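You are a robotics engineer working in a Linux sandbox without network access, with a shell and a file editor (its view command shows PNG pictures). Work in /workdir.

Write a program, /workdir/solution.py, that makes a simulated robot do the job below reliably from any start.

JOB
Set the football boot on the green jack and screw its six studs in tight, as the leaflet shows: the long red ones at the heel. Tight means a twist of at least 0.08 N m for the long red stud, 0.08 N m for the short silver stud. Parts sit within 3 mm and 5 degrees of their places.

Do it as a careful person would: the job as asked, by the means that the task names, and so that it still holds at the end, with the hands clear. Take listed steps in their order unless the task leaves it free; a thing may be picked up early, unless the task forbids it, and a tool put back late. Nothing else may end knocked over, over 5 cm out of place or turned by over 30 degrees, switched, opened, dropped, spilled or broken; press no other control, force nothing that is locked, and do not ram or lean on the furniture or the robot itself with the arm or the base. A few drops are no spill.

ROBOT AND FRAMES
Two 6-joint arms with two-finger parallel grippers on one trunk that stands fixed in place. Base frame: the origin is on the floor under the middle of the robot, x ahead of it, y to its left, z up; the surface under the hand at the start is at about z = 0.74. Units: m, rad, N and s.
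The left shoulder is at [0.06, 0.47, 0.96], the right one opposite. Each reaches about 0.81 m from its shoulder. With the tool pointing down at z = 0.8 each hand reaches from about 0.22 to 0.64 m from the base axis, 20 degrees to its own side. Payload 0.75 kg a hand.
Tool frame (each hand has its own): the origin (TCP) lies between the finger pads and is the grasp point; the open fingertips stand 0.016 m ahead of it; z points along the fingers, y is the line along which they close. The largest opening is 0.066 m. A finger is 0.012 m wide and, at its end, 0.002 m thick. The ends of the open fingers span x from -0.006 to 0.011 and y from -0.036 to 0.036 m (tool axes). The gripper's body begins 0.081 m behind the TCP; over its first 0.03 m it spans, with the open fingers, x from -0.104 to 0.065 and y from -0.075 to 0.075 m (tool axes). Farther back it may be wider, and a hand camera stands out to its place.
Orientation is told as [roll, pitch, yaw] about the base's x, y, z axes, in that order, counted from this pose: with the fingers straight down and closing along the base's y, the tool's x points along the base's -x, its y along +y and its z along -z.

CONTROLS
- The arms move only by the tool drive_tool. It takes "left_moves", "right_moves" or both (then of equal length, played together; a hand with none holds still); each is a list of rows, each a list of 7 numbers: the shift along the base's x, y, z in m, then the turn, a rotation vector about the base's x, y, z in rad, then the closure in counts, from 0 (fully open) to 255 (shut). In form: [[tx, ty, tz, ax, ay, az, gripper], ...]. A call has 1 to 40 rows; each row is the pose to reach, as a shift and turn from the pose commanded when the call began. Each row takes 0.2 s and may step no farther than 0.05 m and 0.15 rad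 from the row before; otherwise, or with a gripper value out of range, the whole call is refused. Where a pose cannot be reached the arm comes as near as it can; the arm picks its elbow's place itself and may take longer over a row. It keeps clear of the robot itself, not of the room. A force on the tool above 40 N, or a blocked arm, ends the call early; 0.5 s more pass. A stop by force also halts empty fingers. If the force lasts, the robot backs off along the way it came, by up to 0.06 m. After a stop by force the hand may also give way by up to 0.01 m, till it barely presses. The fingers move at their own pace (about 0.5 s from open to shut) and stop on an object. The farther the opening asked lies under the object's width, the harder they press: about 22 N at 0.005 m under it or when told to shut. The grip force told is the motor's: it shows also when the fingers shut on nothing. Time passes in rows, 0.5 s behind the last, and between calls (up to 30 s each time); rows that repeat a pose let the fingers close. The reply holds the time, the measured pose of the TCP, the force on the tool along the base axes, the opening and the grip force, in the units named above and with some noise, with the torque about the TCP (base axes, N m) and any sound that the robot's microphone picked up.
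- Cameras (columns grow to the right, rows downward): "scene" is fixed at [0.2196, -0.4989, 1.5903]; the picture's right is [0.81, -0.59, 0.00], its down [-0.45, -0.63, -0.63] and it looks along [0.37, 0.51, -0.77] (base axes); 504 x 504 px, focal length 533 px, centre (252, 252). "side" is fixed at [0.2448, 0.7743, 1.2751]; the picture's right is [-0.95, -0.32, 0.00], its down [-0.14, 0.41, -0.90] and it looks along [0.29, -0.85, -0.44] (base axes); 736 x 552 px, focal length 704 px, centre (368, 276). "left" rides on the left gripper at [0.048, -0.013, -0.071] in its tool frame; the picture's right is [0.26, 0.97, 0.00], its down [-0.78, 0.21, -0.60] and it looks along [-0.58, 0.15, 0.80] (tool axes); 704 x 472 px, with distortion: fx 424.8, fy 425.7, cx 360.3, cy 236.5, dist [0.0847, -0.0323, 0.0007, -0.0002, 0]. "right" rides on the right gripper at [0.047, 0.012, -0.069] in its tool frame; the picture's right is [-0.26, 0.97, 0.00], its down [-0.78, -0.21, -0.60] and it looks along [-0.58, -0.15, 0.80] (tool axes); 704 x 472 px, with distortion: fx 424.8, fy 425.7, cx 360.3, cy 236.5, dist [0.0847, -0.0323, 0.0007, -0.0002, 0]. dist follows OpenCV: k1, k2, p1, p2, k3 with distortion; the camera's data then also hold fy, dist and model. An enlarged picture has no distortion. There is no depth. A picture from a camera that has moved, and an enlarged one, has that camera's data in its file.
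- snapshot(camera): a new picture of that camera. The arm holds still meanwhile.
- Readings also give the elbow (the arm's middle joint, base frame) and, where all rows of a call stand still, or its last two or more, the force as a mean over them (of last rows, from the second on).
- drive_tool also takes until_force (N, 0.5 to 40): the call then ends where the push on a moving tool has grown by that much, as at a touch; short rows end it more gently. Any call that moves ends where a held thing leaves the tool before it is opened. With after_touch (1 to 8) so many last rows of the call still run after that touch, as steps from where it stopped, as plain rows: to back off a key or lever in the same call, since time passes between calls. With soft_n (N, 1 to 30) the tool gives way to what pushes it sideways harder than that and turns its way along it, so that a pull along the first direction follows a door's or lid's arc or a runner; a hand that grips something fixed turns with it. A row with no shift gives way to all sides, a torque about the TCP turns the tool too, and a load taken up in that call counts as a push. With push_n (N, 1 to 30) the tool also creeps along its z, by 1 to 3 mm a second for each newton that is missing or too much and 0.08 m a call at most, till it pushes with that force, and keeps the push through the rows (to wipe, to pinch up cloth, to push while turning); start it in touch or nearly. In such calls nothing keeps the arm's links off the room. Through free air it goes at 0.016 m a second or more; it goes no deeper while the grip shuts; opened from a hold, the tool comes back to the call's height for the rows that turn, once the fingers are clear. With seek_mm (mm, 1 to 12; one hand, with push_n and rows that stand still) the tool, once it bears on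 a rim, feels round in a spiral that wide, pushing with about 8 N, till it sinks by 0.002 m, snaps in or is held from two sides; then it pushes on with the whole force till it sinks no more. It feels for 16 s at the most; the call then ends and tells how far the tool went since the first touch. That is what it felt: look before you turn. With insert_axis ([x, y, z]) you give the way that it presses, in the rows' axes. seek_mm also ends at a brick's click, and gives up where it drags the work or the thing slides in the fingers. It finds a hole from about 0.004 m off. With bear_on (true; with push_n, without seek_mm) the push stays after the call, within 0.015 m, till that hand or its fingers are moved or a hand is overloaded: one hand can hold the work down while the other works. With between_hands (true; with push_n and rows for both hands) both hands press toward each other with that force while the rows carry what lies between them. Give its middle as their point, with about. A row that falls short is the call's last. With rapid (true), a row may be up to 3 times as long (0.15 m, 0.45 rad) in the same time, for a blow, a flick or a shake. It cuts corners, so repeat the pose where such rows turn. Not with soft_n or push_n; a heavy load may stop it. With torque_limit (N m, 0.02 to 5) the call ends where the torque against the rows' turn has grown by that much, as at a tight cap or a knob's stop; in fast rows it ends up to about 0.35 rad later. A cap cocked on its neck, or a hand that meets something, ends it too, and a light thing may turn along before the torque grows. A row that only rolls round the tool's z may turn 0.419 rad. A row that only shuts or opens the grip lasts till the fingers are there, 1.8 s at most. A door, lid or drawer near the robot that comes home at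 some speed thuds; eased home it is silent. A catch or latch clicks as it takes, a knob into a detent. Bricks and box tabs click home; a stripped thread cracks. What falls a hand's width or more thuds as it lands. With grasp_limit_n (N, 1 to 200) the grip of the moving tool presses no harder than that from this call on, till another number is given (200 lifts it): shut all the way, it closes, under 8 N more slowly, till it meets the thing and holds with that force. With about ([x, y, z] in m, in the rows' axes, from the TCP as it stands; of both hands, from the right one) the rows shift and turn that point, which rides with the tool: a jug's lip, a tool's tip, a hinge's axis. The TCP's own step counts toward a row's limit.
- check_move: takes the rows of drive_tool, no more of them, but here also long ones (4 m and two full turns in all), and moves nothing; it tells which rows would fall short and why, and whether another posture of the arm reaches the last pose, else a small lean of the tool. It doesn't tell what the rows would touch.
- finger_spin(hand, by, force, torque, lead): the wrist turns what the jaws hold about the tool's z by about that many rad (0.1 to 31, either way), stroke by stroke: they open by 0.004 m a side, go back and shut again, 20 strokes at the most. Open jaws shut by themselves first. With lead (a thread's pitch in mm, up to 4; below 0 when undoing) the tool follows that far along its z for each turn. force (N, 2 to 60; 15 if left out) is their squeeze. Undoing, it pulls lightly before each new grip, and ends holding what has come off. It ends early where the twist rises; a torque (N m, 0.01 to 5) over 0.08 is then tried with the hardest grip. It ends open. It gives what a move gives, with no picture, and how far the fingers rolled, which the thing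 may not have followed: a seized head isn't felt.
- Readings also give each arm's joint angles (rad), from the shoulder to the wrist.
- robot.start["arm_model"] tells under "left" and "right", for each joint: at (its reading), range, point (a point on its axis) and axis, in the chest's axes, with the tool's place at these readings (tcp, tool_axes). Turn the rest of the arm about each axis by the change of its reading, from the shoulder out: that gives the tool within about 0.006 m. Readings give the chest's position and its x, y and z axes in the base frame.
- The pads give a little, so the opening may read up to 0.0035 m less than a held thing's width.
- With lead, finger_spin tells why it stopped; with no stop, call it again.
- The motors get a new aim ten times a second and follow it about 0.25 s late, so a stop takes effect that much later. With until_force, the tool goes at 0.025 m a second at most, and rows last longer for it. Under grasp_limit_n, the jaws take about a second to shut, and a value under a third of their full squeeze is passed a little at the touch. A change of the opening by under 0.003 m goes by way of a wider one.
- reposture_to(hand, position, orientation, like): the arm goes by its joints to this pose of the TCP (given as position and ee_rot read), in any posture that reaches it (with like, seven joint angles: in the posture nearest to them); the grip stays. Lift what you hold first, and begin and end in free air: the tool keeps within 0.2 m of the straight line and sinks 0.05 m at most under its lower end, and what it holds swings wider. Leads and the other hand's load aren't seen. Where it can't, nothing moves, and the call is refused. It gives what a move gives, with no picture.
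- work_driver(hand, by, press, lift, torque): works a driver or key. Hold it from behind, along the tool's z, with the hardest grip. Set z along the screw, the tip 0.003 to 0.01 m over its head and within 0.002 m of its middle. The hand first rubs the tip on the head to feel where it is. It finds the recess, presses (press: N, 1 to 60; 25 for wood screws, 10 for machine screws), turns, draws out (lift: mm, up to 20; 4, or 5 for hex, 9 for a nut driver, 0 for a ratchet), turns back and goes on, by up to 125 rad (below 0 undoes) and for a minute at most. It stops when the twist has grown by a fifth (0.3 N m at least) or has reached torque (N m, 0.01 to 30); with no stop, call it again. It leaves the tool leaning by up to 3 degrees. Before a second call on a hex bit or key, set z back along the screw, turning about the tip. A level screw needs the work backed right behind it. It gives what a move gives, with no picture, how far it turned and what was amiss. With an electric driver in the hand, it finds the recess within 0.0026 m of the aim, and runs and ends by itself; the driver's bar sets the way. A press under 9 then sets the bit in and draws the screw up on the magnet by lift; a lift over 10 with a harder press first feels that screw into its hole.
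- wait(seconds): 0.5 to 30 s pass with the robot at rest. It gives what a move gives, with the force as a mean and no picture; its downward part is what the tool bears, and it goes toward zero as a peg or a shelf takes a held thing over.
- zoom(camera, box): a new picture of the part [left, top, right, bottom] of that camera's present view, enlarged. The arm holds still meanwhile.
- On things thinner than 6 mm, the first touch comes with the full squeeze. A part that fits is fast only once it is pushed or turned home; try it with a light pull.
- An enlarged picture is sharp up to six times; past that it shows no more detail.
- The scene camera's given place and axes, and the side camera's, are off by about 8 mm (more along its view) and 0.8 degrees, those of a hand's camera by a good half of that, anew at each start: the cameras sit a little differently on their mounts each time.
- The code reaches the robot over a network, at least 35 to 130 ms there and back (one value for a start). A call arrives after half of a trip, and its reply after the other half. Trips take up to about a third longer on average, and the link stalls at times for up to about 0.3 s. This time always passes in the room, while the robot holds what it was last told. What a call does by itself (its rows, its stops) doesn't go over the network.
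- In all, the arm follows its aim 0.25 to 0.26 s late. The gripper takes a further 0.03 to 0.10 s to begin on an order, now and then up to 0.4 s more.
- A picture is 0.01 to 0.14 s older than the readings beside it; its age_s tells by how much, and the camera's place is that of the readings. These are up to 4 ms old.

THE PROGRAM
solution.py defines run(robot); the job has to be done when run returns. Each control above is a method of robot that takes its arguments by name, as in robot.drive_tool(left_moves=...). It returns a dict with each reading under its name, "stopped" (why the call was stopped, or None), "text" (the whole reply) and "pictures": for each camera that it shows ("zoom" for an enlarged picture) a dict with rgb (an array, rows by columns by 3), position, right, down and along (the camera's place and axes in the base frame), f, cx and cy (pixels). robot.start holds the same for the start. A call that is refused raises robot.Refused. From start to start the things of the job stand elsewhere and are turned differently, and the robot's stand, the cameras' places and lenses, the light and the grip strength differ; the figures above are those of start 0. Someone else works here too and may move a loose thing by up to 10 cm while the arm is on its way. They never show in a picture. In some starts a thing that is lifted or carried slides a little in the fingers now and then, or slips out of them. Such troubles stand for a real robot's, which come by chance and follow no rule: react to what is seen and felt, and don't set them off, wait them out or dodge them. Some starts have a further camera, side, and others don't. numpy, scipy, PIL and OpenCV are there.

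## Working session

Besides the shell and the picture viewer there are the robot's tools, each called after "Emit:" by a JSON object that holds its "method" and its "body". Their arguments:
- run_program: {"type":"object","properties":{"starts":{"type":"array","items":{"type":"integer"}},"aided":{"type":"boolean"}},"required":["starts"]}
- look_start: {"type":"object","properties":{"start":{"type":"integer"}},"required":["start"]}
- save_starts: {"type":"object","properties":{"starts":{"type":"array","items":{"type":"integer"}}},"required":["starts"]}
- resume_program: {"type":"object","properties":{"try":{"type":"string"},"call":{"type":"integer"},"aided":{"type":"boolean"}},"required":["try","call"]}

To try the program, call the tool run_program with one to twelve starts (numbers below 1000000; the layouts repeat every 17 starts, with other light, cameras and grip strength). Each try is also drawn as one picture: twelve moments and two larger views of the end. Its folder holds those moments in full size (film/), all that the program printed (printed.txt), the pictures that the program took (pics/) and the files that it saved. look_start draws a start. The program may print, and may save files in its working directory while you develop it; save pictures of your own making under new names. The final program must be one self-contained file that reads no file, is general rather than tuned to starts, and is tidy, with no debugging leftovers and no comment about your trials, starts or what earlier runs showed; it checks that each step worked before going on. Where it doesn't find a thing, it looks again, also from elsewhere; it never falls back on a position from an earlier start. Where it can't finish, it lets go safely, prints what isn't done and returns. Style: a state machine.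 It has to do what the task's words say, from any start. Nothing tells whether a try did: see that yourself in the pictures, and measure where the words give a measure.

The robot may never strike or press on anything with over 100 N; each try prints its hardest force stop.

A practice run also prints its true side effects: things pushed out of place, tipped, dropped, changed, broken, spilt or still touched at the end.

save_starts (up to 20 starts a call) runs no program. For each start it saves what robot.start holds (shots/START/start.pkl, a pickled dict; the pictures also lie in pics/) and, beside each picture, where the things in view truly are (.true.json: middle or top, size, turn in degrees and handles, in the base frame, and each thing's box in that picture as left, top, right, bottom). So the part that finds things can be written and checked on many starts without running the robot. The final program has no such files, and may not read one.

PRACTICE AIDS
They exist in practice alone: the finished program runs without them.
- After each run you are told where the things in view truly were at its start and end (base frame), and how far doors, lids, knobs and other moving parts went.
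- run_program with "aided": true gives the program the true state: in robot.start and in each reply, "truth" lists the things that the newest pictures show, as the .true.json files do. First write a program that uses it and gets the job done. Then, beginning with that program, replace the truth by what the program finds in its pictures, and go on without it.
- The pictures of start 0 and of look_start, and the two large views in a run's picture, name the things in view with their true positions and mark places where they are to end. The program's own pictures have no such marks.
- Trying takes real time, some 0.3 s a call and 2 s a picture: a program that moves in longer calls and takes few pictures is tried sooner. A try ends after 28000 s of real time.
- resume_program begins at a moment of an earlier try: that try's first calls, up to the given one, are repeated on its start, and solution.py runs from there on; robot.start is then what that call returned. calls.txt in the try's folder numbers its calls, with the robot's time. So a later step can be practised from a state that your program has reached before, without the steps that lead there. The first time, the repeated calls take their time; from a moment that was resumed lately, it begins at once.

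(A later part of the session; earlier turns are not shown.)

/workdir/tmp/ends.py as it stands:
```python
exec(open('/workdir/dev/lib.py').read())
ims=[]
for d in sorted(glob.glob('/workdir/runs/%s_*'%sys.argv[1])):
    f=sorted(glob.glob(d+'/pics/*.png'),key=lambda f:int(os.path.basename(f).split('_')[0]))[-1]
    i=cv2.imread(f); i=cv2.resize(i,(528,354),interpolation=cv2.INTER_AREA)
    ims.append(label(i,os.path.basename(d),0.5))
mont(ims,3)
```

View /workdir/tmp/a.png

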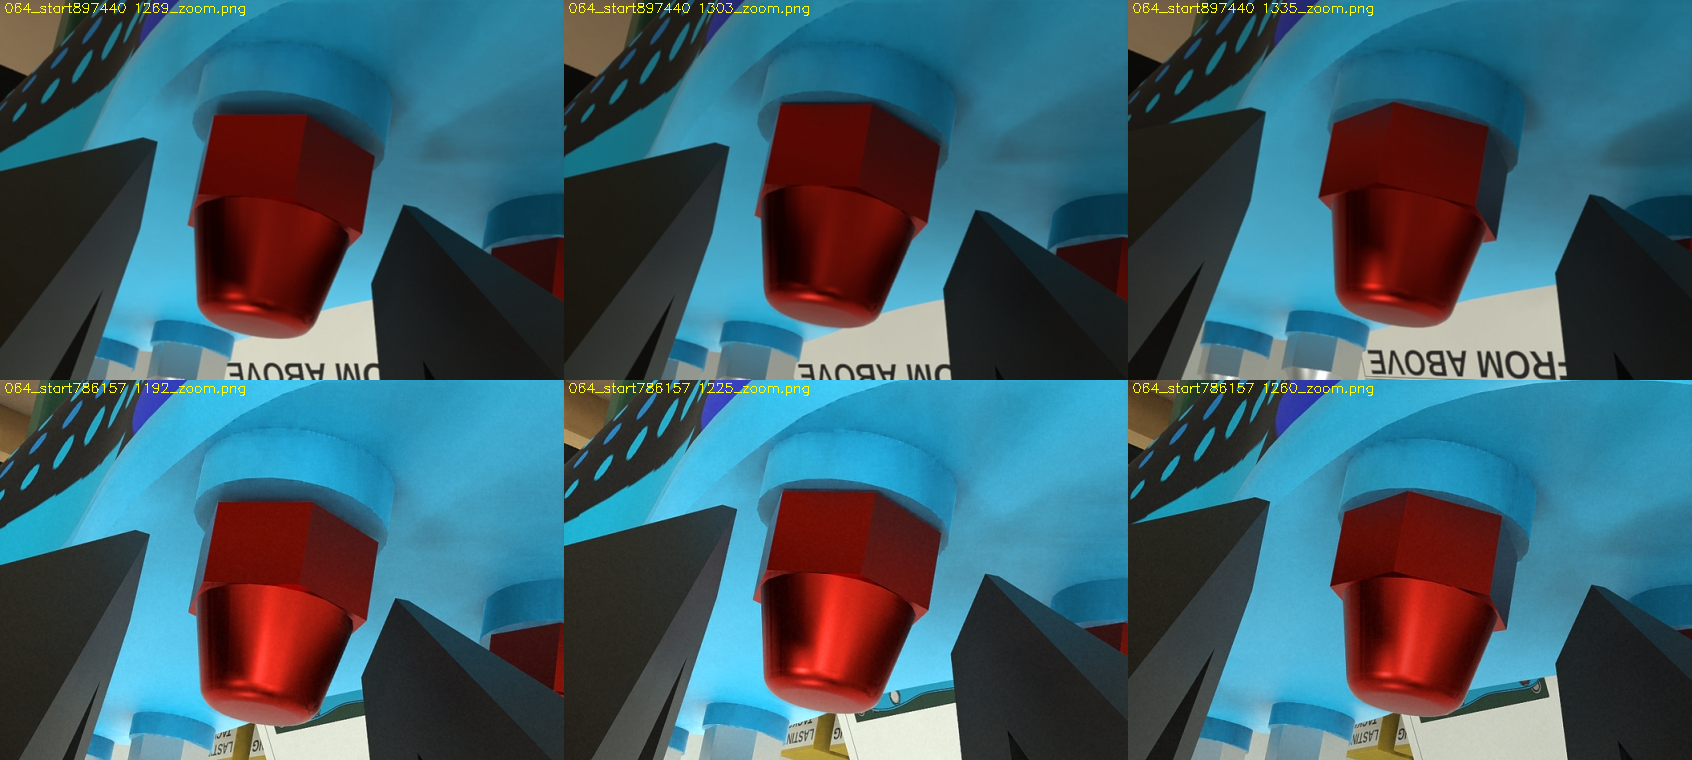

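Emit:
{"method": "run_program", "body": {"starts": [706423,896455,853480,226045,780093,914632,868699,729165,165959,90614,961324,465987]}}

```text
start 706423: the program ran to its end; ended at 3048 s after 1277 calls; force stops 0; side effects: none; picture: runs/065_start706423/film.png
truly, at the start (base frame, m): football boot middle [0.602, 0.336, 0.816], turned -164.0 degrees; long red stud middle [0.455, -0.283, 0.767], turned -124.0 degrees; long red stud middle [0.552, -0.228, 0.767], turned -124.0 degrees; short silver stud middle [0.511, -0.2, 0.764], turned -124.0 degrees; short silver stud middle [0.483, -0.242, 0.764], turned -124.0 degrees; short silver stud middle [0.524, -0.27, 0.764], turned -124.0 degrees; short silver stud middle [0.497, -0.311, 0.764], turned -124.0 degrees; stud block middle [0.504, -0.256, 0.75], turned -124.0 degrees
truly, at the end (base frame, m): football boot middle [0.61, 0.03, 0.844], turned 180.0 degrees; long red stud middle [0.59, 0.117, 0.904], turned 176.0 degrees; long red stud middle [0.631, 0.117, 0.904], turned 177.0 degrees; short silver stud middle [0.584, -0.046, 0.902], turned 128.0 degrees; short silver stud middle [0.586, 0.003, 0.902], turned 123.0 degrees; short silver stud middle [0.632, -0.046, 0.902], turned 118.0 degrees; short silver stud middle [0.636, 0.003, 0.902], turned 121.0 degrees; stud block middle [0.502, -0.256, 0.75], turned -124.0 degrees; carrying board middle [0.604, 0.336, 0.787], turned -164.0 degrees
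inspect_boot: the boot has rolled on the jack
inspect_boot: the boot has rolled on the jack
Done: the boot is on the jack, with six tight studs.

start 896455: the program ran to its end; ended at 3034 s after 1243 calls; force stops 0; side effects: none; picture: runs/065_start896455/film.png
truly, at the start (base frame, m): football boot middle [0.478, 0.231, 0.816], turned 164.0 degrees; long red stud middle [0.533, -0.376, 0.767], turned -80.0 degrees; long red stud middle [0.565, -0.269, 0.767], turned -80.0 degrees; short silver stud middle [0.516, -0.278, 0.764], turned -80.0 degrees; short silver stud middle [0.524, -0.327, 0.764], turned -80.0 degrees; short silver stud middle [0.574, -0.318, 0.764], turned -80.0 degrees; short silver stud middle [0.582, -0.367, 0.764], turned -80.0 degrees; stud block middle [0.549, -0.323, 0.75], turned -80.0 degrees; carrying board middle [0.478, 0.231, 0.787], turned 164.0 degrees
truly, at the end (base frame, m): football boot middle [0.559, -0.019, 0.844], turned 180.0 degrees; long red stud middle [0.58, 0.067, 0.904], turned -128.0 degrees; long red stud middle [0.539, 0.067, 0.904], turned 170.0 degrees; short silver stud middle [0.581, -0.096, 0.902], turned -174.0 degrees; short silver stud middle [0.536, -0.047, 0.902], turned -169.0 degrees; short silver stud middle [0.533, -0.096, 0.902], turned -172.0 degrees; short silver stud middle [0.586, -0.047, 0.902], turned -172.0 degrees; carrying board middle [0.478, 0.231, 0.787], turned 164.0 degrees; stud block middle [0.548, -0.323, 0.75], turned -80.0 degrees
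inspect_boot: the boot has rolled on the jack
inspect_boot: the boot has rolled on the jack
Done: the boot is on the jack, with six tight studs.

start 853480: the program ran to its end; ended at 2780 s after 1212 calls; force stops 0; side effects: none; picture: runs/065_start853480/film.png
truly, at the start (base frame, m): football boot middle [0.428, 0.145, 0.816], turned 176.0 degrees; long red stud middle [0.539, -0.395, 0.767], turned -61.0 degrees; long red stud middle [0.535, -0.283, 0.767], turned -61.0 degrees; short silver stud middle [0.491, -0.307, 0.764], turned -61.0 degrees; short silver stud middle [0.515, -0.351, 0.764], turned -61.0 degrees; short silver stud middle [0.559, -0.327, 0.764], turned -61.0 degrees; short silver stud middle [0.583, -0.371, 0.764], turned -61.0 degrees; carrying board middle [0.428, 0.145, 0.787], turned 176.0 degrees; stud block middle [0.537, -0.339, 0.75], turned -61.0 degrees; leaflet middle [0.761, 0.081, 0.873], turned -97.0 degrees
truly, at the end (base frame, m): football boot middle [0.559, -0.02, 0.844], turned 180.0 degrees; long red stud middle [0.581, 0.067, 0.904], turned -129.0 degrees; long red stud middle [0.54, 0.067, 0.905], turned 169.0 degrees; short silver stud middle [0.582, -0.097, 0.902], turned -175.0 degrees; short silver stud middle [0.536, -0.047, 0.902], turned 153.0 degrees; short silver stud middle [0.534, -0.096, 0.902], turned -172.0 degrees; short silver stud middle [0.586, -0.047, 0.902], turned -171.0 degrees; stud block middle [0.536, -0.339, 0.75], turned -62.0 degrees; carrying board middle [0.43, 0.145, 0.787], turned 176.0 degrees
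inspect_boot: the boot has rolled on the jack
Done: the boot is on the jack, with six tight studs.

start 226045: the program ran to its end; ended at 2856 s after 1229 calls; force stops 0; side effects: none; picture: runs/065_start226045/film.png
truly, at the start (base frame, m): football boot middle [0.604, 0.317, 0.816], turned -170.0 degrees; long red stud middle [0.544, -0.358, 0.767], turned -109.0 degrees; long red stud middle [0.623, -0.279, 0.767], turned -109.0 degrees; short silver stud middle [0.576, -0.263, 0.764], turned -109.0 degrees; short silver stud middle [0.56, -0.311, 0.764], turned -109.0 degrees; short silver stud middle [0.607, -0.327, 0.764], turned -109.0 degrees; short silver stud middle [0.591, -0.374, 0.764], turned -109.0 degrees; stud block middle [0.583, -0.319, 0.75], turned -109.0 degrees
truly, at the end (base frame, m): football boot middle [0.559, -0.019, 0.844], turned 180.0 degrees; long red stud middle [0.58, 0.067, 0.904], turned 171.0 degrees; long red stud middle [0.539, 0.067, 0.904], turned 171.0 degrees; short silver stud middle [0.582, -0.096, 0.902], turned 125.0 degrees; short silver stud middle [0.536, -0.047, 0.902], turned -169.0 degrees; short silver stud middle [0.534, -0.096, 0.902], turned -173.0 degrees; short silver stud middle [0.586, -0.047, 0.902], turned -173.0 degrees; stud block middle [0.581, -0.319, 0.75], turned -109.0 degrees; carrying board middle [0.604, 0.317, 0.787], turned -170.0 degrees
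inspect_boot: the boot has rolled on the jack
inspect_boot: the boot has rolled on the jack
Done: the boot is on the jack, with six tight studs.

start 780093: the program ran to its end; ended at 2922 s after 1254 calls; force stops 0; side effects: none; picture: runs/065_start780093/film.png
truly, at the start (base frame, m): football boot middle [0.464, 0.262, 0.816], turned 172.0 degrees; long red stud middle [0.44, -0.232, 0.767], turned -62.0 degrees; long red stud middle [0.439, -0.12, 0.767], turned -62.0 degrees; short silver stud middle [0.394, -0.143, 0.764], turned -62.0 degrees; short silver stud middle [0.417, -0.188, 0.764], turned -62.0 degrees; short silver stud middle [0.462, -0.164, 0.764], turned -62.0 degrees; short silver stud middle [0.485, -0.209, 0.764], turned -62.0 degrees; stud block middle [0.439, -0.176, 0.75], turned -62.0 degrees; carrying board middle [0.465, 0.262, 0.787], turned 172.0 degrees
truly, at the end (base frame, m): football boot middle [0.56, -0.02, 0.844], turned 180.0 degrees; long red stud middle [0.54, 0.067, 0.904], turned 170.0 degrees; long red stud middle [0.581, 0.067, 0.904], turned -129.0 degrees; short silver stud middle [0.581, -0.096, 0.902], turned -174.0 degrees; short silver stud middle [0.536, -0.047, 0.902], turned -169.0 degrees; short silver stud middle [0.533, -0.096, 0.902], turned -173.0 degrees; short silver stud middle [0.586, -0.047, 0.902], turned -172.0 degrees; carrying board middle [0.465, 0.262, 0.787], turned 172.0 degrees; stud block middle [0.44, -0.176, 0.75], turned -62.0 degrees
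inspect_boot: the boot has rolled on the jack
inspect_boot: the boot has rolled on the jack
Done: the boot is on the jack, with six tight studs.

start 914632: the program ran to its end; ended at 2960 s after 1196 calls; force stops 0; side effects: none; picture: runs/065_start914632/film.png
truly, at the start (base frame, m): football boot middle [0.615, 0.268, 0.816], turned 175.0 degrees; long red stud middle [0.501, -0.367, 0.767], turned -118.0 degrees; long red stud middle [0.591, -0.302, 0.767], turned -118.0 degrees; short silver stud middle [0.547, -0.279, 0.764], turned -118.0 degrees; short silver stud middle [0.524, -0.323, 0.764], turned -118.0 degrees; short silver stud middle [0.568, -0.346, 0.764], turned -118.0 degrees; short silver stud middle [0.545, -0.391, 0.764], turned -118.0 degrees; carrying board middle [0.615, 0.268, 0.787], turned 175.0 degrees; stud block middle [0.546, -0.335, 0.75], turned -118.0 degrees
truly, at the end (base frame, m): football boot middle [0.56, -0.019, 0.844], turned 180.0 degrees; long red stud middle [0.54, 0.067, 0.904], turned 95.0 degrees; long red stud middle [0.581, 0.067, 0.904], turned 171.0 degrees; short silver stud middle [0.534, -0.096, 0.902], turned 129.0 degrees; short silver stud middle [0.582, -0.096, 0.902], turned 125.0 degrees; short silver stud middle [0.536, -0.046, 0.902], turned 131.0 degrees; short silver stud middle [0.586, -0.047, 0.902], turned 128.0 degrees; stud block middle [0.545, -0.335, 0.75], turned -118.0 degrees; carrying board middle [0.611, 0.268, 0.787], turned 177.0 degrees
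inspect_boot: the boot has rolled on the jack
Done: the boot is on the jack, with six tight studs.

start 868699: the program ran to its end; ended at 2720 s after 1201 calls; force stops 0; side effects: none; picture: runs/065_start868699/film.png
truly, at the start (base frame, m): football boot middle [0.499, 0.256, 0.816], turned 146.0 degrees; long red stud middle [0.576, -0.362, 0.767], turned -64.0 degrees; long red stud middle [0.577, -0.251, 0.767], turned -64.0 degrees; short silver stud middle [0.532, -0.272, 0.764], turned -64.0 degrees; short silver stud middle [0.554, -0.317, 0.764], turned -64.0 degrees; short silver stud middle [0.599, -0.296, 0.764], turned -64.0 degrees; short silver stud middle [0.621, -0.341, 0.764], turned -64.0 degrees; carrying board middle [0.499, 0.256, 0.787], turned 146.0 degrees; stud block middle [0.577, -0.306, 0.75], turned -64.0 degrees
truly, at the end (base frame, m): football boot middle [0.56, -0.02, 0.844], turned 180.0 degrees; long red stud middle [0.581, 0.067, 0.904], turned -128.0 degrees; long red stud middle [0.54, 0.067, 0.904], turned 170.0 degrees; short silver stud middle [0.581, -0.096, 0.902], turned -175.0 degrees; short silver stud middle [0.536, -0.047, 0.902], turned -169.0 degrees; short silver stud middle [0.533, -0.096, 0.902], turned -172.0 degrees; short silver stud middle [0.586, -0.047, 0.902], turned -171.0 degrees; carrying board middle [0.499, 0.256, 0.787], turned 146.0 degrees; stud block middle [0.574, -0.307, 0.75], turned -64.0 degrees
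inspect_boot: the boot has rolled on the jack
Done: the boot is on the jack, with six tight studs.

start 729165: the program ran to its end; ended at 2799 s after 1205 calls; force stops 0; side effects: none; picture: runs/065_start729165/film.png
truly, at the start (base frame, m): football boot middle [0.615, 0.272, 0.816], turned 162.0 degrees; long red stud middle [0.462, -0.308, 0.767], turned -79.0 degrees; long red stud middle [0.491, -0.2, 0.767], turned -79.0 degrees; short silver stud middle [0.442, -0.21, 0.764], turned -79.0 degrees; short silver stud middle [0.452, -0.259, 0.764], turned -79.0 degrees; short silver stud middle [0.501, -0.249, 0.764], turned -79.0 degrees; short silver stud middle [0.511, -0.298, 0.764], turned -79.0 degrees; stud block middle [0.477, -0.254, 0.75], turned -79.0 degrees
truly, at the end (base frame, m): football boot middle [0.56, -0.02, 0.844], turned 180.0 degrees; long red stud middle [0.581, 0.067, 0.904], turned -128.0 degrees; long red stud middle [0.54, 0.067, 0.904], turned 169.0 degrees; short silver stud middle [0.536, -0.047, 0.902], turned -168.0 degrees; short silver stud middle [0.582, -0.096, 0.902], turned -175.0 degrees; short silver stud middle [0.534, -0.096, 0.902], turned -172.0 degrees; short silver stud middle [0.586, -0.047, 0.902], turned -172.0 degrees; stud block middle [0.475, -0.255, 0.75], turned -78.0 degrees; carrying board middle [0.604, 0.274, 0.787], turned 167.0 degrees
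Done: the boot is on the jack, with six tight studs.

start 165959: the program ran to its end; ended at 3122 s after 1318 calls; force stops 0; side effects: none; picture: runs/065_start165959/film.png
truly, at the start (base frame, m): football boot middle [0.602, 0.336, 0.816], turned -164.0 degrees; long red stud middle [0.455, -0.283, 0.767], turned -124.0 degrees; long red stud middle [0.552, -0.228, 0.767], turned -124.0 degrees; short silver stud middle [0.511, -0.2, 0.764], turned -124.0 degrees; short silver stud middle [0.483, -0.242, 0.764], turned -124.0 degrees; short silver stud middle [0.525, -0.269, 0.764], turned -124.0 degrees; short silver stud middle [0.497, -0.311, 0.764], turned -124.0 degrees; stud block middle [0.504, -0.255, 0.75], turned -124.0 degrees; carrying board middle [0.602, 0.336, 0.787], turned -164.0 degrees
truly, at the end (base frame, m): football boot middle [0.61, 0.031, 0.844], turned 180.0 degrees; long red stud middle [0.59, 0.117, 0.904], turned 177.0 degrees; long red stud middle [0.631, 0.117, 0.904], turned 178.0 degrees; short silver stud middle [0.584, -0.046, 0.902], turned 128.0 degrees; short silver stud middle [0.586, 0.004, 0.902], turned 123.0 degrees; short silver stud middle [0.632, -0.046, 0.902], turned 119.0 degrees; short silver stud middle [0.636, 0.003, 0.902], turned 122.0 degrees; stud block middle [0.503, -0.256, 0.75], turned -124.0 degrees; carrying board middle [0.603, 0.336, 0.787], turned -164.0 degrees
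check_stud: the stud is not seen in its socket
inspect_boot: the boot has rolled on the jack
Done: the boot is on the jack, with six tight studs.

start 90614: the program ran to its end; ended at 2779 s after 1206 calls; force stops 0; side effects: none; picture: runs/065_start90614/film.png
truly, at the start (base frame, m): football boot middle [0.538, 0.283, 0.816], turned -146.0 degrees; long red stud middle [0.427, -0.353, 0.767], turned -116.0 degrees; long red stud middle [0.516, -0.285, 0.767], turned -116.0 degrees; short silver stud middle [0.471, -0.263, 0.764], turned -116.0 degrees; short silver stud middle [0.449, -0.308, 0.764], turned -116.0 degrees; short silver stud middle [0.494, -0.33, 0.764], turned -116.0 degrees; short silver stud middle [0.472, -0.375, 0.764], turned -116.0 degrees; stud block middle [0.472, -0.319, 0.75], turned -116.0 degrees; carrying board middle [0.538, 0.283, 0.787], turned -146.0 degrees
truly, at the end (base frame, m): football boot middle [0.56, -0.02, 0.844], turned 180.0 degrees; long red stud middle [0.54, 0.067, 0.904], turned 110.0 degrees; long red stud middle [0.581, 0.067, 0.904], turned 172.0 degrees; short silver stud middle [0.534, -0.096, 0.902], turned 127.0 degrees; short silver stud middle [0.582, -0.096, 0.902], turned -175.0 degrees; short silver stud middle [0.536, -0.047, 0.902], turned 132.0 degrees; short silver stud middle [0.586, -0.047, 0.902], turned 128.0 degrees; stud block middle [0.471, -0.32, 0.75], turned -115.0 degrees; carrying board middle [0.539, 0.283, 0.787], turned -146.0 degrees
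inspect_boot: the boot has rolled on the jack
Done: the boot is on the jack, with six tight studs.

start 961324: the program ran to its end; ended at 2879 s after 1245 calls; force stops 0; side effects: none; picture: runs/065_start961324/film.png
truly, at the start (base frame, m): football boot middle [0.497, 0.253, 0.816], turned 156.0 degrees; long red stud middle [0.481, -0.319, 0.767], turned -75.0 degrees; long red stud middle [0.503, -0.21, 0.767], turned -75.0 degrees; short silver stud middle [0.455, -0.223, 0.764], turned -75.0 degrees; short silver stud middle [0.468, -0.271, 0.764], turned -75.0 degrees; short silver stud middle [0.516, -0.258, 0.764], turned -75.0 degrees; short silver stud middle [0.529, -0.306, 0.764], turned -75.0 degrees; carrying board middle [0.497, 0.253, 0.787], turned 156.0 degrees; stud block middle [0.492, -0.265, 0.75], turned -75.0 degrees
truly, at the end (base frame, m): football boot middle [0.56, -0.019, 0.844], turned 180.0 degrees; long red stud middle [0.581, 0.067, 0.904], turned -128.0 degrees; long red stud middle [0.54, 0.067, 0.904], turned 170.0 degrees; short silver stud middle [0.582, -0.096, 0.902], turned -176.0 degrees; short silver stud middle [0.536, -0.047, 0.902], turned -169.0 degrees; short silver stud middle [0.534, -0.096, 0.902], turned -172.0 degrees; short silver stud middle [0.586, -0.047, 0.902], turned -172.0 degrees; stud block middle [0.492, -0.265, 0.75], turned -75.0 degrees; carrying board middle [0.497, 0.253, 0.787], turned 156.0 degrees
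inspect_boot: the boot has rolled on the jack
check_stud: the stud is not seen in its socket
inspect_boot: the boot has rolled on the jack
Done: the boot is on the jack, with six tight studs.

start 465987: the program ran to its end; ended at 2810 s after 1223 calls; force stops 0; side effects: none; picture: runs/065_start465987/film.png
truly, at the start (base frame, m): football boot middle [0.568, 0.277, 0.816], turned -147.0 degrees; long red stud middle [0.53, -0.338, 0.767], turned -119.0 degrees; long red stud middle [0.622, -0.274, 0.767], turned -119.0 degrees; short silver stud middle [0.579, -0.25, 0.764], turned -119.0 degrees; short silver stud middle [0.554, -0.294, 0.764], turned -119.0 degrees; short silver stud middle [0.598, -0.318, 0.764], turned -119.0 degrees; short silver stud middle [0.574, -0.362, 0.764], turned -119.0 degrees; carrying board middle [0.568, 0.277, 0.787], turned -147.0 degrees
truly, at the end (base frame, m): football boot middle [0.56, -0.02, 0.844], turned 180.0 degrees; long red stud middle [0.54, 0.067, 0.904], turned 109.0 degrees; long red stud middle [0.581, 0.067, 0.904], turned 145.0 degrees; short silver stud middle [0.581, -0.097, 0.902], turned 125.0 degrees; short silver stud middle [0.533, -0.096, 0.902], turned 129.0 degrees; short silver stud middle [0.536, -0.047, 0.902], turned 131.0 degrees; short silver stud middle [0.586, -0.047, 0.902], turned 130.0 degrees; stud block middle [0.575, -0.306, 0.75], turned -120.0 degrees; carrying board middle [0.569, 0.277, 0.787], turned -147.0 degrees
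check_stud: the stud does not show down on its socket
inspect_boot: the boot has rolled on the jack
inspect_boot: the boot has rolled on the jack
Done: the boot is on the jack, with six tight studs.
```

```bash
cd /workdir; ls tmp/x_*; ls runs | grep -E "^05[5-6]"; cat build.py; for d in runs/055* runs/056*; do echo $d; tail -60 $d/solution.py; tail -30 $d/printed.txt; done | cut -c1-180 | head -150
```

```text
tmp/x_drop.py
tmp/x_lift.py
tmp/x_p.py
tmp/x_tilt.py
055_start1737
056_start1737
"""build.py [final] [from=RUN:CALL[:STATE]] [stop=STATE[:N]] [exp=FILE]"""
import sys, glob, pickle, base64, re
opt = dict((a + '=').split('=')[:2] for a in sys.argv[1:])
src = ''.join(open(f).read().rstrip('\n') + '\n\n\n' for f in sorted(glob.glob('/workdir/src/*.py'))).rstrip('\n') + '\n'
if 'final' in opt:
    src = ''.join(l for l in src.splitlines(True) if not l.rstrip().endswith('# dbg'))
else:
    src += open('/workdir/dev/harness.py').read()
    resume = None
    if 'from' in opt:
        run, call, state = (opt['from'] + ':').split(':')[:3]
        cps = pickle.load(open(f'/workdir/runs/{run}/cps.pkl', 'rb'))
        c = [c for c in cps if c[0] == int(call)]
        c = ([x for x in c if x[1] == state] or c)[0]
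        G = {'__name__': 'lib'}; exec(open('/workdir/dev/lib.py').read(), G); c = (c[0], c[1], G['refresh'](c[2]))
        resume = (c[0], state or c[1], base64.b64encode(c[2]).decode()); print('resume', run, resume[:2])
    src += f'_RESUME = {resume!r}\n_STOP = {opt.get("stop")!r}\n'
    if 'exp' in opt: src += open(opt['exp']).read()
compile(src, 'solution.py', 'exec')
open('/workdir/solution.py', 'w').write(src)
runs/055_start1737
def run(robot):
    s = robot.start
    print(s['text'][:900])
    print([(t['name'], t['centre'], t['yaw'], t['tilt'], t.get('foot_top_z')) for t in s.get('truth', []) if t['centre'][2] > 0.8])
time: 513.6
left_position: [0.2989, 0.364, 1.0318]
left_ee_rot: [0.007, -0.009, -0.009]
left_ft_force: [-0.1, 0.1, 0.4]
left_mean force: [-0.13, -0.12, 0.06]
left_moment: [0.0, 0.0, 0.01]
left_finger_gap: 0.0661
left_grasp_force: 0.0
left_joint angles: [0.424, -0.321, 0.0, 1.997, -0.01, 1.459, 0.415]
left_elbow: [0.0252, 0.486, 1.2629]
right_position: [0.5818, -0.0525, 0.9154]
right_ee_rot: [0.071, -0.717, 0.063]
right_ft_force: [-7.9, -10.0, -0.3]
right_mean force: [-7.73, -9.06, 0.04]
right_moment: [0.17, -0.05, 0.28]
right_finger_gap: 0.016
right_grasp_force: 21.0
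right_joint angles: [0.789, 0.829, 0.0, 0.92, -0.536, 0.846, 0.946]
right_elbow: [0.244, -0.2839, 1.1189]
right joints allow a turn about the tool's z of: [2.094, -4.014]
chest position: [-0.0001, 0.0, 0.96]
chest axes: [[1.0, 0.0, 0.0], [0.0, 1.0, 0.0], [0.0, 0.0, 1.0]]
[('football boot', [0.56, -0.02, 0.844], 177.0, 4, [0.786, 0.902]), ('short silver stud', [0.589, -0.049, 0.9], 112.0, 4, [0.89, 0.909]), ('leaflet', [0.78, 0.072, 0.873], -92.0, 0
runs/056_start1737
def run(robot):
    s = robot.start
    print(s['text'][:900])
    print([(t['name'], t['centre'], t['yaw'], t['tilt'], t.get('foot_top_z')) for t in s.get('truth', []) if t['centre'][2] > 0.8])
time: 511.8
left_position: [0.2989, 0.364, 1.0318]
left_ee_rot: [0.007, -0.009, -0.009]
left_ft_force: [-0.1, 0.1, 0.4]
left_mean force: [-0.13, -0.12, 0.06]
left_moment: [0.0, 0.0, 0.01]
left_finger_gap: 0.0661
left_grasp_force: 0.0
left_joint angles: [0.424, -0.321, 0.0, 1.997, -0.01, 1.459, 0.415]
left_elbow: [0.0252, 0.486, 1.2629]
right_position: [0.5814, -0.0523, 0.9184]
right_ee_rot: [0.087, -0.73, 0.309]
right_ft_force: [-7.3, -7.4, -0.1]
right_mean force: [-6.95, -6.53, 0.37]
right_moment: [0.09, -0.11, 0.13]
right_finger_gap: 0.0152
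right_grasp_force: 21.0
right_joint angles: [0.733, 0.75, 0.0, 1.063, -0.328, 0.644, 0.583]
right_elbow: [0.244, -0.3039, 1.1389]
right joints allow a turn about the tool's z of: [2.443, -3.665]
chest position: [-0.0001, 0.0, 0.96]
chest axes: [[1.0, 0.0, 0.0], [0.0, 1.0, 0.0], [0.0, 0.0, 1.0]]
[('football boot', [0.56, -0.02, 0.844], 179.0, 1, [0.789, 0.898]), ('short silver stud', [0.587, -0.047, 0.901], 116.0, 1, [0.893, 0.91]), ('leaflet', [0.78, 0.072, 0.873], -92.0,
```

```bash
cd /workdir && python tmp/ends.py 065; head -5 runs/065_start853480/calls.txt; cat runs/065_start465987/printed.txt
```

```text
1 2.1 s reposture_to
2 3.0 s reposture_to
3 4.6 s drive_tool
4 4.6 s snapshot
5 7.6 s drive_tool
check_stud: the stud does not show down on its socket
inspect_boot: the boot has rolled on the jack
inspect_boot: the boot has rolled on the jack
Done: the boot is on the jack, with six tight studs.
```

View /workdir/tmp/a.png

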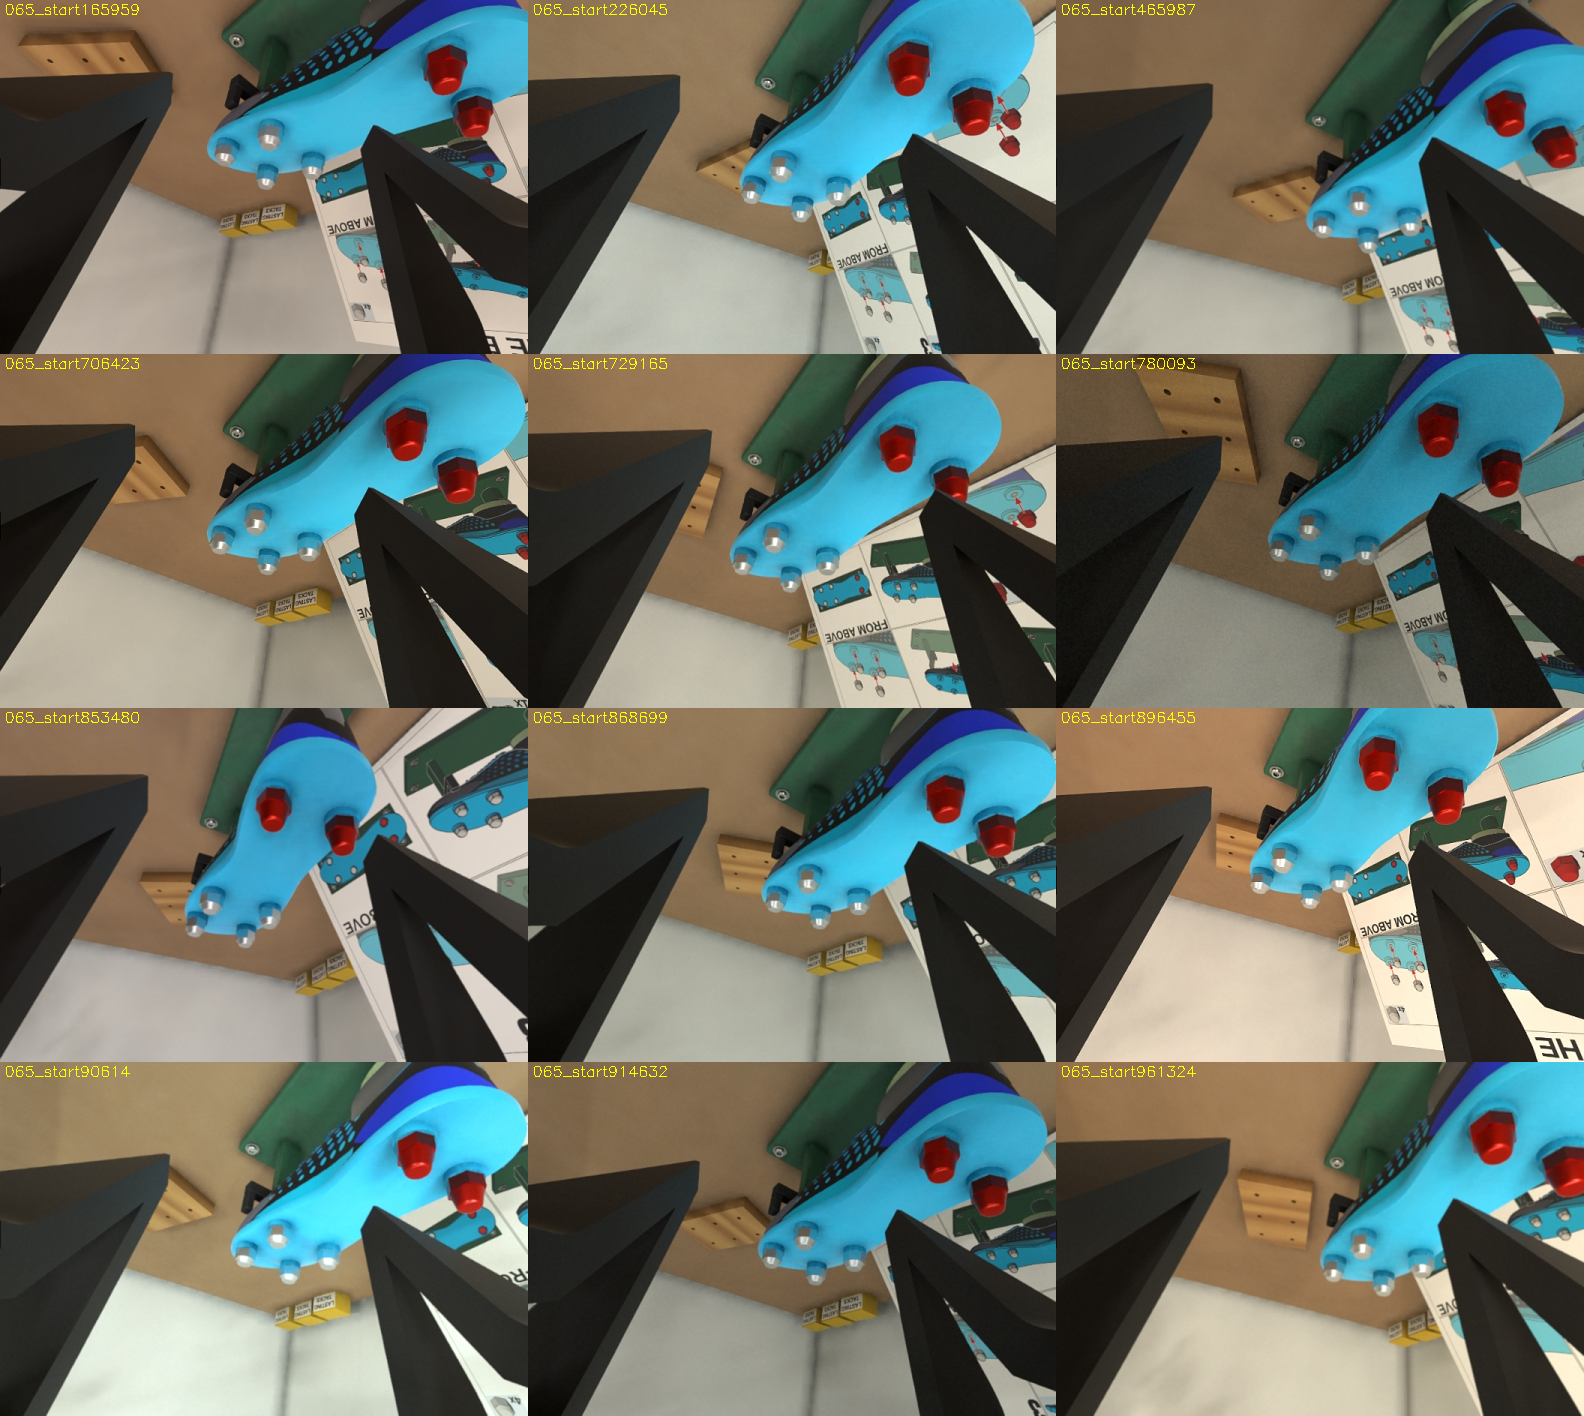

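```bash
cd /workdir && cat > tmp/durs.py <<'E'
import sys
for run in sys.argv[1:]:
    rows=[l.split() for l in open(f'/workdir/runs/{run}/calls.txt')]
    rows=[(int(r[0]),float(r[1]),r[3]) for r in rows]
    print('==',run)
    seg=[];t0=0;first=1
    for n,t,k in rows:
        if k in('zoom','snapshot'):
            if len(seg)>=10: print(f'{first}-{n} t={t:.0f} {k}:',' '.join(seg) if len(seg)!=41 else '(10 strokes)')
            seg=[];first=n+1
        else: seg.append(f'{t-t0:.1f}')
        t0=t
E
python tmp/durs.py 065_start853480 | head -22; python tmp/durs.py 065_start465987 | tail -18;  python tmp/durs.py 065_start914632 | tail -5
```

```text
== 065_start853480
106-146 t=298 zoom: 4.0 1.1 3.8 1.1 3.8 1.1 3.8 1.1 3.8 1.2 3.7 1.2 3.7 1.2 3.8 1.1 3.8 1.1 3.8 1.3 3.8 1.1 3.8 1.2 3.7 1.2 3.8 1.1 3.8 1.1 3.8 1.2 3.8 1.1 3.8 1.2 3.8 1.1 3.8 1.0
147-187 t=396 zoom: 4.0 1.1 3.8 1.1 3.8 1.2 3.7 1.2 3.7 1.2 3.7 1.2 3.8 1.1 3.8 1.1 3.8 1.1 3.8 1.1 3.8 1.2 3.7 1.2 3.7 1.2 3.8 1.1 3.8 1.1 3.8 1.2 3.8 1.1 3.8 1.7 3.7 1.2 3.7 1.0
188-222 t=482 zoom: 3.9 3.2 1.1 3.8 1.2 3.7 1.2 3.8 0.9 3.8 1.1 3.8 1.1 3.8 1.1 3.8 1.1 3.8 1.2 3.7 1.7 3.7 3.2 1.2 3.8 1.2 3.7 1.2 3.8 0.9 3.8 1.1 3.8 1.1
223-247 t=529 zoom: 3.9 1.2 1.9 1.8 1.7 1.8 1.2 3.7 1.2 1.7 1.8 1.8 1.7 1.1 3.8 1.2 1.7 1.8 1.7 1.2 3.0 3.1 2.2 1.1
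252-264 t=572 snapshot: 2.2 1.9 3.0 3.0 3.2 1.1 2.2 1.1 1.2 2.6 5.2 4.2
296-337 t=746 zoom: (10 strokes)
338-378 t=845 zoom: 4.0 1.2 3.7 1.2 3.7 1.2 3.8 0.9 3.8 1.1 3.8 1.3 3.7 1.2 3.7 1.0 3.8 1.1 3.8 1.1 3.8 1.1 3.8 1.2 3.7 1.2 3.7 1.2 3.8 1.1 3.8 1.1 3.8 1.2 3.7 1.2 3.7 1.2 3.8 1.2
379-411 t=923 zoom: 4.0 1.1 3.8 1.1 3.8 1.1 3.8 1.0 3.8 1.1 3.8 1.1 3.8 1.1 3.8 1.2 3.8 1.1 3.8 0.9 3.8 1.1 3.8 1.1 3.8 1.2 3.7 1.1 3.8 1.2 3.7 1.2
412-442 t=981 zoom: 3.9 1.2 1.8 1.7 1.8 1.7 1.0 3.8 1.1 1.8 1.8 1.7 1.8 1.1 3.8 1.2 1.7 1.8 1.7 1.8 1.1 3.8 1.2 1.7 1.8 1.1 2.2 3.2 2.1 1.1
475-516 t=1158 zoom: (10 strokes)
517-557 t=1257 zoom: 4.0 1.2 3.7 1.2 3.8 1.1 3.8 1.1 3.8 1.1 3.8 1.6 3.8 1.1 3.8 1.6 3.7 1.2 3.7 1.2 3.8 1.1 3.8 1.1 3.8 1.2 3.7 1.2 3.7 1.2 3.8 0.9 3.8 1.1 3.8 1.1 3.8 1.1 3.8 1.2
558-586 t=1326 zoom: 4.0 1.1 3.8 1.1 3.8 1.1 3.8 1.1 3.8 1.2 3.8 0.9 3.8 1.1 3.8 1.1 3.8 1.1 3.8 1.0 3.7 1.2 3.7 1.2 3.8 1.1 3.8 1.1
587-618 t=1386 zoom: 3.9 1.1 1.8 1.8 1.7 1.8 0.9 3.7 1.2 1.8 1.7 1.8 1.7 1.2 3.7 1.2 1.7 1.8 1.7 1.8 1.1 3.8 1.2 1.7 1.8 1.7 1.2 2.9 3.2 2.1 1.2
652-694 t=1567 zoom: 3.9 1.2 3.8 1.1 3.8 1.1 3.8 1.1 3.8 1.1 3.8 1.1 3.8 3.2 1.1 3.8 0.9 3.8 1.1 3.8 1.1 3.8 1.2 3.7 1.2 3.7 1.2 3.8 0.9 3.7 1.2 3.8 0.9 3.8 1.1 3.8 1.2 3.7 3.2 1.5 4.0 0.9
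695-735 t=1666 zoom: 4.0 1.1 3.8 1.1 3.8 1.1 3.8 1.2 3.7 1.2 3.8 1.1 3.8 1.1 3.8 1.1 3.8 1.1 3.8 1.3 3.8 1.1 3.8 1.0 3.7 1.2 3.7 1.0 3.8 1.1 3.8 0.9 3.8 1.1 3.8 1.3 3.8 1.2 3.7 1.0
736-764 t=1734 zoom: 4.0 1.1 3.8 1.1 3.8 1.2 3.7 1.2 3.8 1.1 3.8 1.1 3.8 1.1 3.8 1.1 3.8 1.1 3.8 1.2 3.7 1.2 3.7 1.2 3.8 1.1 3.8 1.1
765-797 t=1798 zoom: 4.0 1.1 1.8 1.7 1.8 1.8 1.1 3.8 1.3 1.7 1.8 1.7 1.8 1.1 3.8 1.1 1.8 1.7 1.8 1.7 1.2 3.7 1.2 1.8 1.7 1.8 0.9 3.0 3.1 3.2 2.3 1.2
814-826 t=1876 zoom: 3.2 3.2 3.2 1.1 2.6 3.4 5.0 2.1 3.5 2.2 3.1 3.2
866-906 t=2058 zoom: 3.9 1.2 3.8 0.9 3.8 1.1 3.8 1.1 3.8 1.1 3.8 1.0 3.7 1.2 3.7 1.2 3.7 1.2 3.8 0.9 3.8 1.1 3.8 1.2 3.7 1.2 3.7 1.2 3.7 1.2 3.7 1.0 3.8 1.1 3.8 1.1 4.0 1.1 3.8 1.1
907-948 t=2160 zoom: (10 strokes)
949-983 t=2244 zoom: 3.9 3.1 3.1 1.2 3.8 0.9 3.8 1.1 3.8 0.9 3.8 1.1 3.8 1.1 3.8 1.2 3.7 1.2 3.8 1.1 3.8 1.1 3.8 1.1 3.8 1.2 3.7 1.2 3.7 1.2 3.8 1.1 3.8 1.1
427-438 t=977 snapshot: 2.7 2.0 3.0 2.9 1.2 2.6 1.2 1.1 2.6 5.2 4.7
487-527 t=1186 zoom: 4.0 1.2 3.8 1.1 3.8 1.2 3.8 1.2 3.8 1.1 3.8 1.2 3.8 1.2 3.8 1.2 3.8 1.2 3.8 1.2 3.8 1.1 3.9 1.1 3.8 1.2 3.8 1.2 3.8 1.1 3.8 1.2 3.8 1.2 3.8 1.2 3.8 1.1 3.8 1.2
528-568 t=1286 zoom: 4.0 1.1 3.9 1.1 3.8 1.2 3.8 1.2 3.8 1.1 3.8 1.2 3.8 1.2 3.8 1.2 3.8 1.2 3.8 1.1 3.8 1.2 3.8 1.0 3.8 1.1 3.9 1.1 4.0 1.1 3.8 1.2 3.8 1.1 3.8 1.2 3.8 1.2 3.8 1.1
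569-597 t=1355 zoom: 4.0 1.2 3.8 1.1 3.8 1.2 3.8 1.2 3.8 1.1 3.9 1.1 3.8 1.2 3.8 1.0 3.8 1.2 3.8 1.2 3.8 1.2 3.8 1.2 3.8 1.1 3.8 1.0
598-629 t=1416 zoom: 4.0 1.2 1.8 1.7 1.8 1.8 1.2 3.8 1.2 1.7 1.8 1.8 1.8 1.2 3.8 1.2 1.8 1.8 1.7 1.8 1.2 3.8 1.1 1.8 1.8 1.8 1.1 3.0 3.0 2.2 1.2
634-647 t=1462 snapshot: 2.5 2.0 2.9 3.2 3.0 3.0 1.0 2.6 1.2 1.1 2.6 5.2 4.0
677-717 t=1627 zoom: 3.9 1.2 3.8 1.2 3.8 1.1 3.8 1.2 3.8 1.1 3.8 1.2 3.8 1.2 3.8 1.2 3.7 1.2 3.8 1.0 3.8 1.2 3.8 1.1 3.8 1.2 3.8 1.1 3.8 1.2 3.8 1.2 3.8 1.1 3.8 1.0 3.8 1.2 3.8 1.2
718-758 t=1726 zoom: 4.0 1.2 3.8 1.1 3.8 1.2 3.8 1.0 3.7 1.2 3.8 1.0 3.8 1.2 3.8 1.1 3.8 1.2 3.8 1.1 3.8 1.2 3.8 1.2 3.8 1.1 3.8 1.0 3.8 1.2 3.8 1.1 3.8 1.2 3.8 1.0 3.8 1.1 3.8 1.2
759-791 t=1806 zoom: 4.0 1.2 3.8 1.2 3.8 1.2 3.7 1.7 3.8 1.2 3.8 1.1 3.8 1.2 3.8 1.2 3.7 1.2 3.8 1.4 3.7 1.2 3.8 1.2 3.8 1.1 3.8 1.0 3.8 1.2 3.8 1.1
792-817 t=1857 zoom: 3.9 1.2 1.8 1.7 1.8 1.8 1.2 3.8 1.2 1.7 1.8 1.8 1.8 1.2 3.8 1.2 1.7 1.8 1.8 1.2 3.0 3.2 3.2 2.2 1.1
878-918 t=2094 zoom: 3.9 1.2 3.8 1.2 3.8 1.1 3.8 1.2 3.8 1.1 3.8 1.2 3.8 1.2 3.8 1.1 3.8 1.2 3.7 1.2 3.8 1.2 3.8 1.0 3.8 1.2 3.7 1.2 3.8 1.2 3.8 1.1 3.8 1.2 3.8 1.2 3.7 1.2 3.8 1.2
919-959 t=2194 zoom: 4.0 1.1 3.8 1.2 3.8 1.2 3.8 1.1 3.8 1.2 3.8 1.1 3.8 1.2 3.8 1.1 3.8 1.2 3.8 1.2 3.8 1.1 3.8 1.2 3.8 1.2 3.8 1.0 3.8 1.1 3.8 1.0 3.8 1.2 3.7 1.2 3.8 1.2 3.8 1.1
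960-992 t=2273 zoom: 3.9 1.2 3.8 1.3 3.8 1.2 3.7 1.0 3.8 1.2 3.8 1.0 3.8 1.2 3.8 1.1 3.8 1.2 3.8 1.2 3.8 1.2 3.7 1.2 3.8 1.2 3.8 1.0 3.8 1.1 3.9 1.1
993-1025 t=2340 zoom: 4.0 1.1 1.8 1.8 1.8 1.8 1.1 3.8 1.2 1.8 1.8 1.8 1.7 1.2 3.8 1.2 1.8 1.8 1.8 1.8 1.1 3.8 1.2 1.8 1.1 3.0 3.2 3.0 3.2 3.0 2.2 1.1
1070-1110 t=2549 zoom: 3.9 1.2 3.8 1.2 3.8 1.2 3.8 1.2 3.7 1.2 3.8 1.2 3.7 1.2 3.8 1.4 3.8 1.2 3.8 1.0 3.8 1.2 3.8 1.2 3.8 1.1 3.8 1.2 3.8 1.1 3.9 1.1 3.8 1.2 3.8 1.1 3.8 1.2 4.0 1.1
1111-1151 t=2648 zoom: 4.0 1.2 3.7 1.2 3.8 1.2 3.8 1.1 3.8 1.3 3.8 1.0 3.8 1.1 3.8 1.2 3.8 1.2 3.9 1.1 3.9 1.1 3.8 1.2 3.8 1.1 3.8 1.2 3.8 1.2 3.8 1.1 3.8 1.2 3.8 1.0 3.8 1.1 3.8 1.2
1152-1184 t=2728 zoom: 3.9 1.2 3.7 1.2 3.8 1.2 3.8 1.1 3.8 1.2 3.8 1.2 3.8 1.1 3.9 1.1 3.9 1.1 3.8 1.0 3.8 1.1 3.8 1.0 3.8 1.2 3.8 1.1 3.8 1.2 3.8 1.2
1185-1218 t=2793 zoom: 4.0 1.2 1.8 1.7 1.8 1.8 1.2 3.8 1.1 1.8 1.8 1.8 1.8 1.1 3.8 1.2 1.8 1.8 1.7 1.8 1.0 3.8 1.2 1.7 1.8 1.8 1.2 1.8 3.1 3.1 3.2 2.0 1.1
967-999 t=2456 zoom: 4.0 1.4 1.9 1.9 1.8 1.9 2.1 3.9 1.2 1.9 1.9 1.8 1.9 2.1 3.9 1.2 1.9 1.9 1.8 1.9 1.9 3.9 1.2 1.9 1.9 1.8 2.1 1.9 3.2 3.3 2.1 2.1
1045-1085 t=2681 zoom: 4.0 1.3 3.9 2.5 3.8 1.3 3.8 1.7 3.9 1.3 3.8 1.7 3.9 1.3 3.8 1.7 3.9 1.3 3.9 1.6 3.9 1.3 3.8 1.5 3.9 1.2 3.9 1.7 3.8 1.3 3.8 1.7 3.9 1.2 3.9 1.7 3.8 1.3 3.9 1.6
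1086-1126 t=2788 zoom: 4.0 1.2 3.9 1.7 3.9 1.2 3.9 1.6 3.9 1.3 3.9 1.6 3.9 1.3 3.8 1.7 3.9 1.3 3.9 1.7 3.8 1.3 3.8 1.5 3.9 1.2 3.9 1.5 3.9 1.2 3.9 1.7 3.8 1.4 3.9 2.1 3.8 1.3 3.8 1.7
1127-1163 t=2884 zoom: 4.1 1.2 3.9 1.7 3.8 1.7 3.8 1.7 3.9 1.2 3.9 1.7 3.8 1.3 3.9 1.6 3.9 1.5 3.9 1.6 3.9 1.4 3.9 1.7 3.9 1.2 3.9 1.6 3.9 1.3 3.8 1.5 3.9 1.3 3.8 1.5
1164-1191 t=2942 zoom: 4.1 1.2 1.9 1.9 1.8 1.9 1.6 3.9 1.2 1.9 1.9 1.9 1.8 1.8 3.8 1.3 1.8 1.9 1.8 1.9 1.7 1.7 3.0 3.3 3.1 2.2 1.7
```

```bash
cd /workdir; cat > solution.py <<'E'
import numpy as np
def show(tag, s, side):
    print(tag, 'gap', s[side + '_finger_gap'], 'grip', s[side + '_grasp_force'], 'F', s[side + '_ft_force'], 'M', s[side + '_moment'], 'pos', s[side + '_position'], 'rot', s[side + '_ee_rot'])
    print('   ', [(t['name'][:9], t['centre'], t['yaw'], t['tilt']) for t in s.get('truth', []) if t['centre'][2] > 0.8 and 'leaf' not in t['name']])
def run(robot):
    s = robot.start
    side = 'left' if s['left_finger_gap'] < 0.02 else 'right'
    show('at the trigger', s, side)
    show('held', robot.wait(seconds=1), side)
    robot.drive_tool(**{side + '_moves': [[0, 0, 0, 0, 0, 0, 130]] * 3})
    show('opened', robot.wait(seconds=1), side)
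E
```

```text
(no output)
```

Emit:
{"method": "resume_program", "body": {"try": "065_start853480", "call": 436, "aided": true}}

```text
start 853480: the program ran to its end; ended at 975 s after 3 calls; force stops 0; side effects: none; picture: runs/066_start853480/film.png
truly, at the start (base frame, m): football boot middle [0.428, 0.145, 0.816], turned 176.0 degrees; long red stud middle [0.539, -0.395, 0.767], turned -61.0 degrees; long red stud middle [0.535, -0.283, 0.767], turned -61.0 degrees; short silver stud middle [0.491, -0.307, 0.764], turned -61.0 degrees; short silver stud middle [0.515, -0.351, 0.764], turned -61.0 degrees; short silver stud middle [0.559, -0.327, 0.764], turned -61.0 degrees; short silver stud middle [0.583, -0.371, 0.764], turned -61.0 degrees; carrying board middle [0.428, 0.145, 0.787], turned 176.0 degrees; stud block middle [0.537, -0.339, 0.75], turned -61.0 degrees; leaflet middle [0.761, 0.081, 0.873], turned -97.0 degrees
truly, at the end (base frame, m): football boot middle [0.56, -0.02, 0.844], turned 177.0 degrees; long red stud middle [0.539, -0.395, 0.767], turned -62.0 degrees; long red stud middle [0.535, -0.283, 0.767], turned -62.0 degrees; short silver stud middle [0.491, -0.307, 0.764], turned -62.0 degrees; short silver stud middle [0.539, -0.047, 0.904], turned 151.0 degrees; short silver stud middle [0.559, -0.327, 0.764], turned -62.0 degrees; short silver stud middle [0.589, -0.049, 0.9], turned -173.0 degrees; carrying board middle [0.43, 0.145, 0.787], turned 176.0 degrees; leaflet middle [0.761, 0.081, 0.873], turned -97.0 degrees; stud block middle [0.537, -0.339, 0.75], turned -62.0 degrees
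at the trigger gap 0.0163 grip 33.0 F [10.2, 7.9, -1.9] M [-0.11, 0.1, 0.15] pos [0.5278, -0.0434, 0.9212] rot [-0.096, -0.754, 0.845]
    [('football ', [0.56, -0.02, 0.844], 177.0, 4), ('short sil', [0.539, -0.047, 0.904], 151.0, 4), ('short sil', [0.589, -0.049, 0.9], -173.0, 4)]
held gap 0.0163 grip 33.2 F [10.0, 7.5, -3.8] M [-0.08, 0.08, 0.16] pos [0.5277, -0.0434, 0.9213] rot [-0.094, -0.755, 0.845]
    [('football ', [0.56, -0.02, 0.844], 177.0, 4), ('short sil', [0.539, -0.047, 0.904], 151.0, 4), ('short sil', [0.589, -0.049, 0.9], -173.0, 4)]
opened gap 0.0323 grip 0.0 F [7.4, 6.1, -2.7] M [-0.04, 0.1, -0.01] pos [0.5251, -0.0412, 0.9219] rot [-0.075, -0.757, 0.82]
    [('football ', [0.56, -0.02, 0.844], 177.0, 4), ('short sil', [0.539, -0.047, 0.904], 151.0, 4), ('short sil', [0.589, -0.049, 0.9], -173.0, 4)]
```

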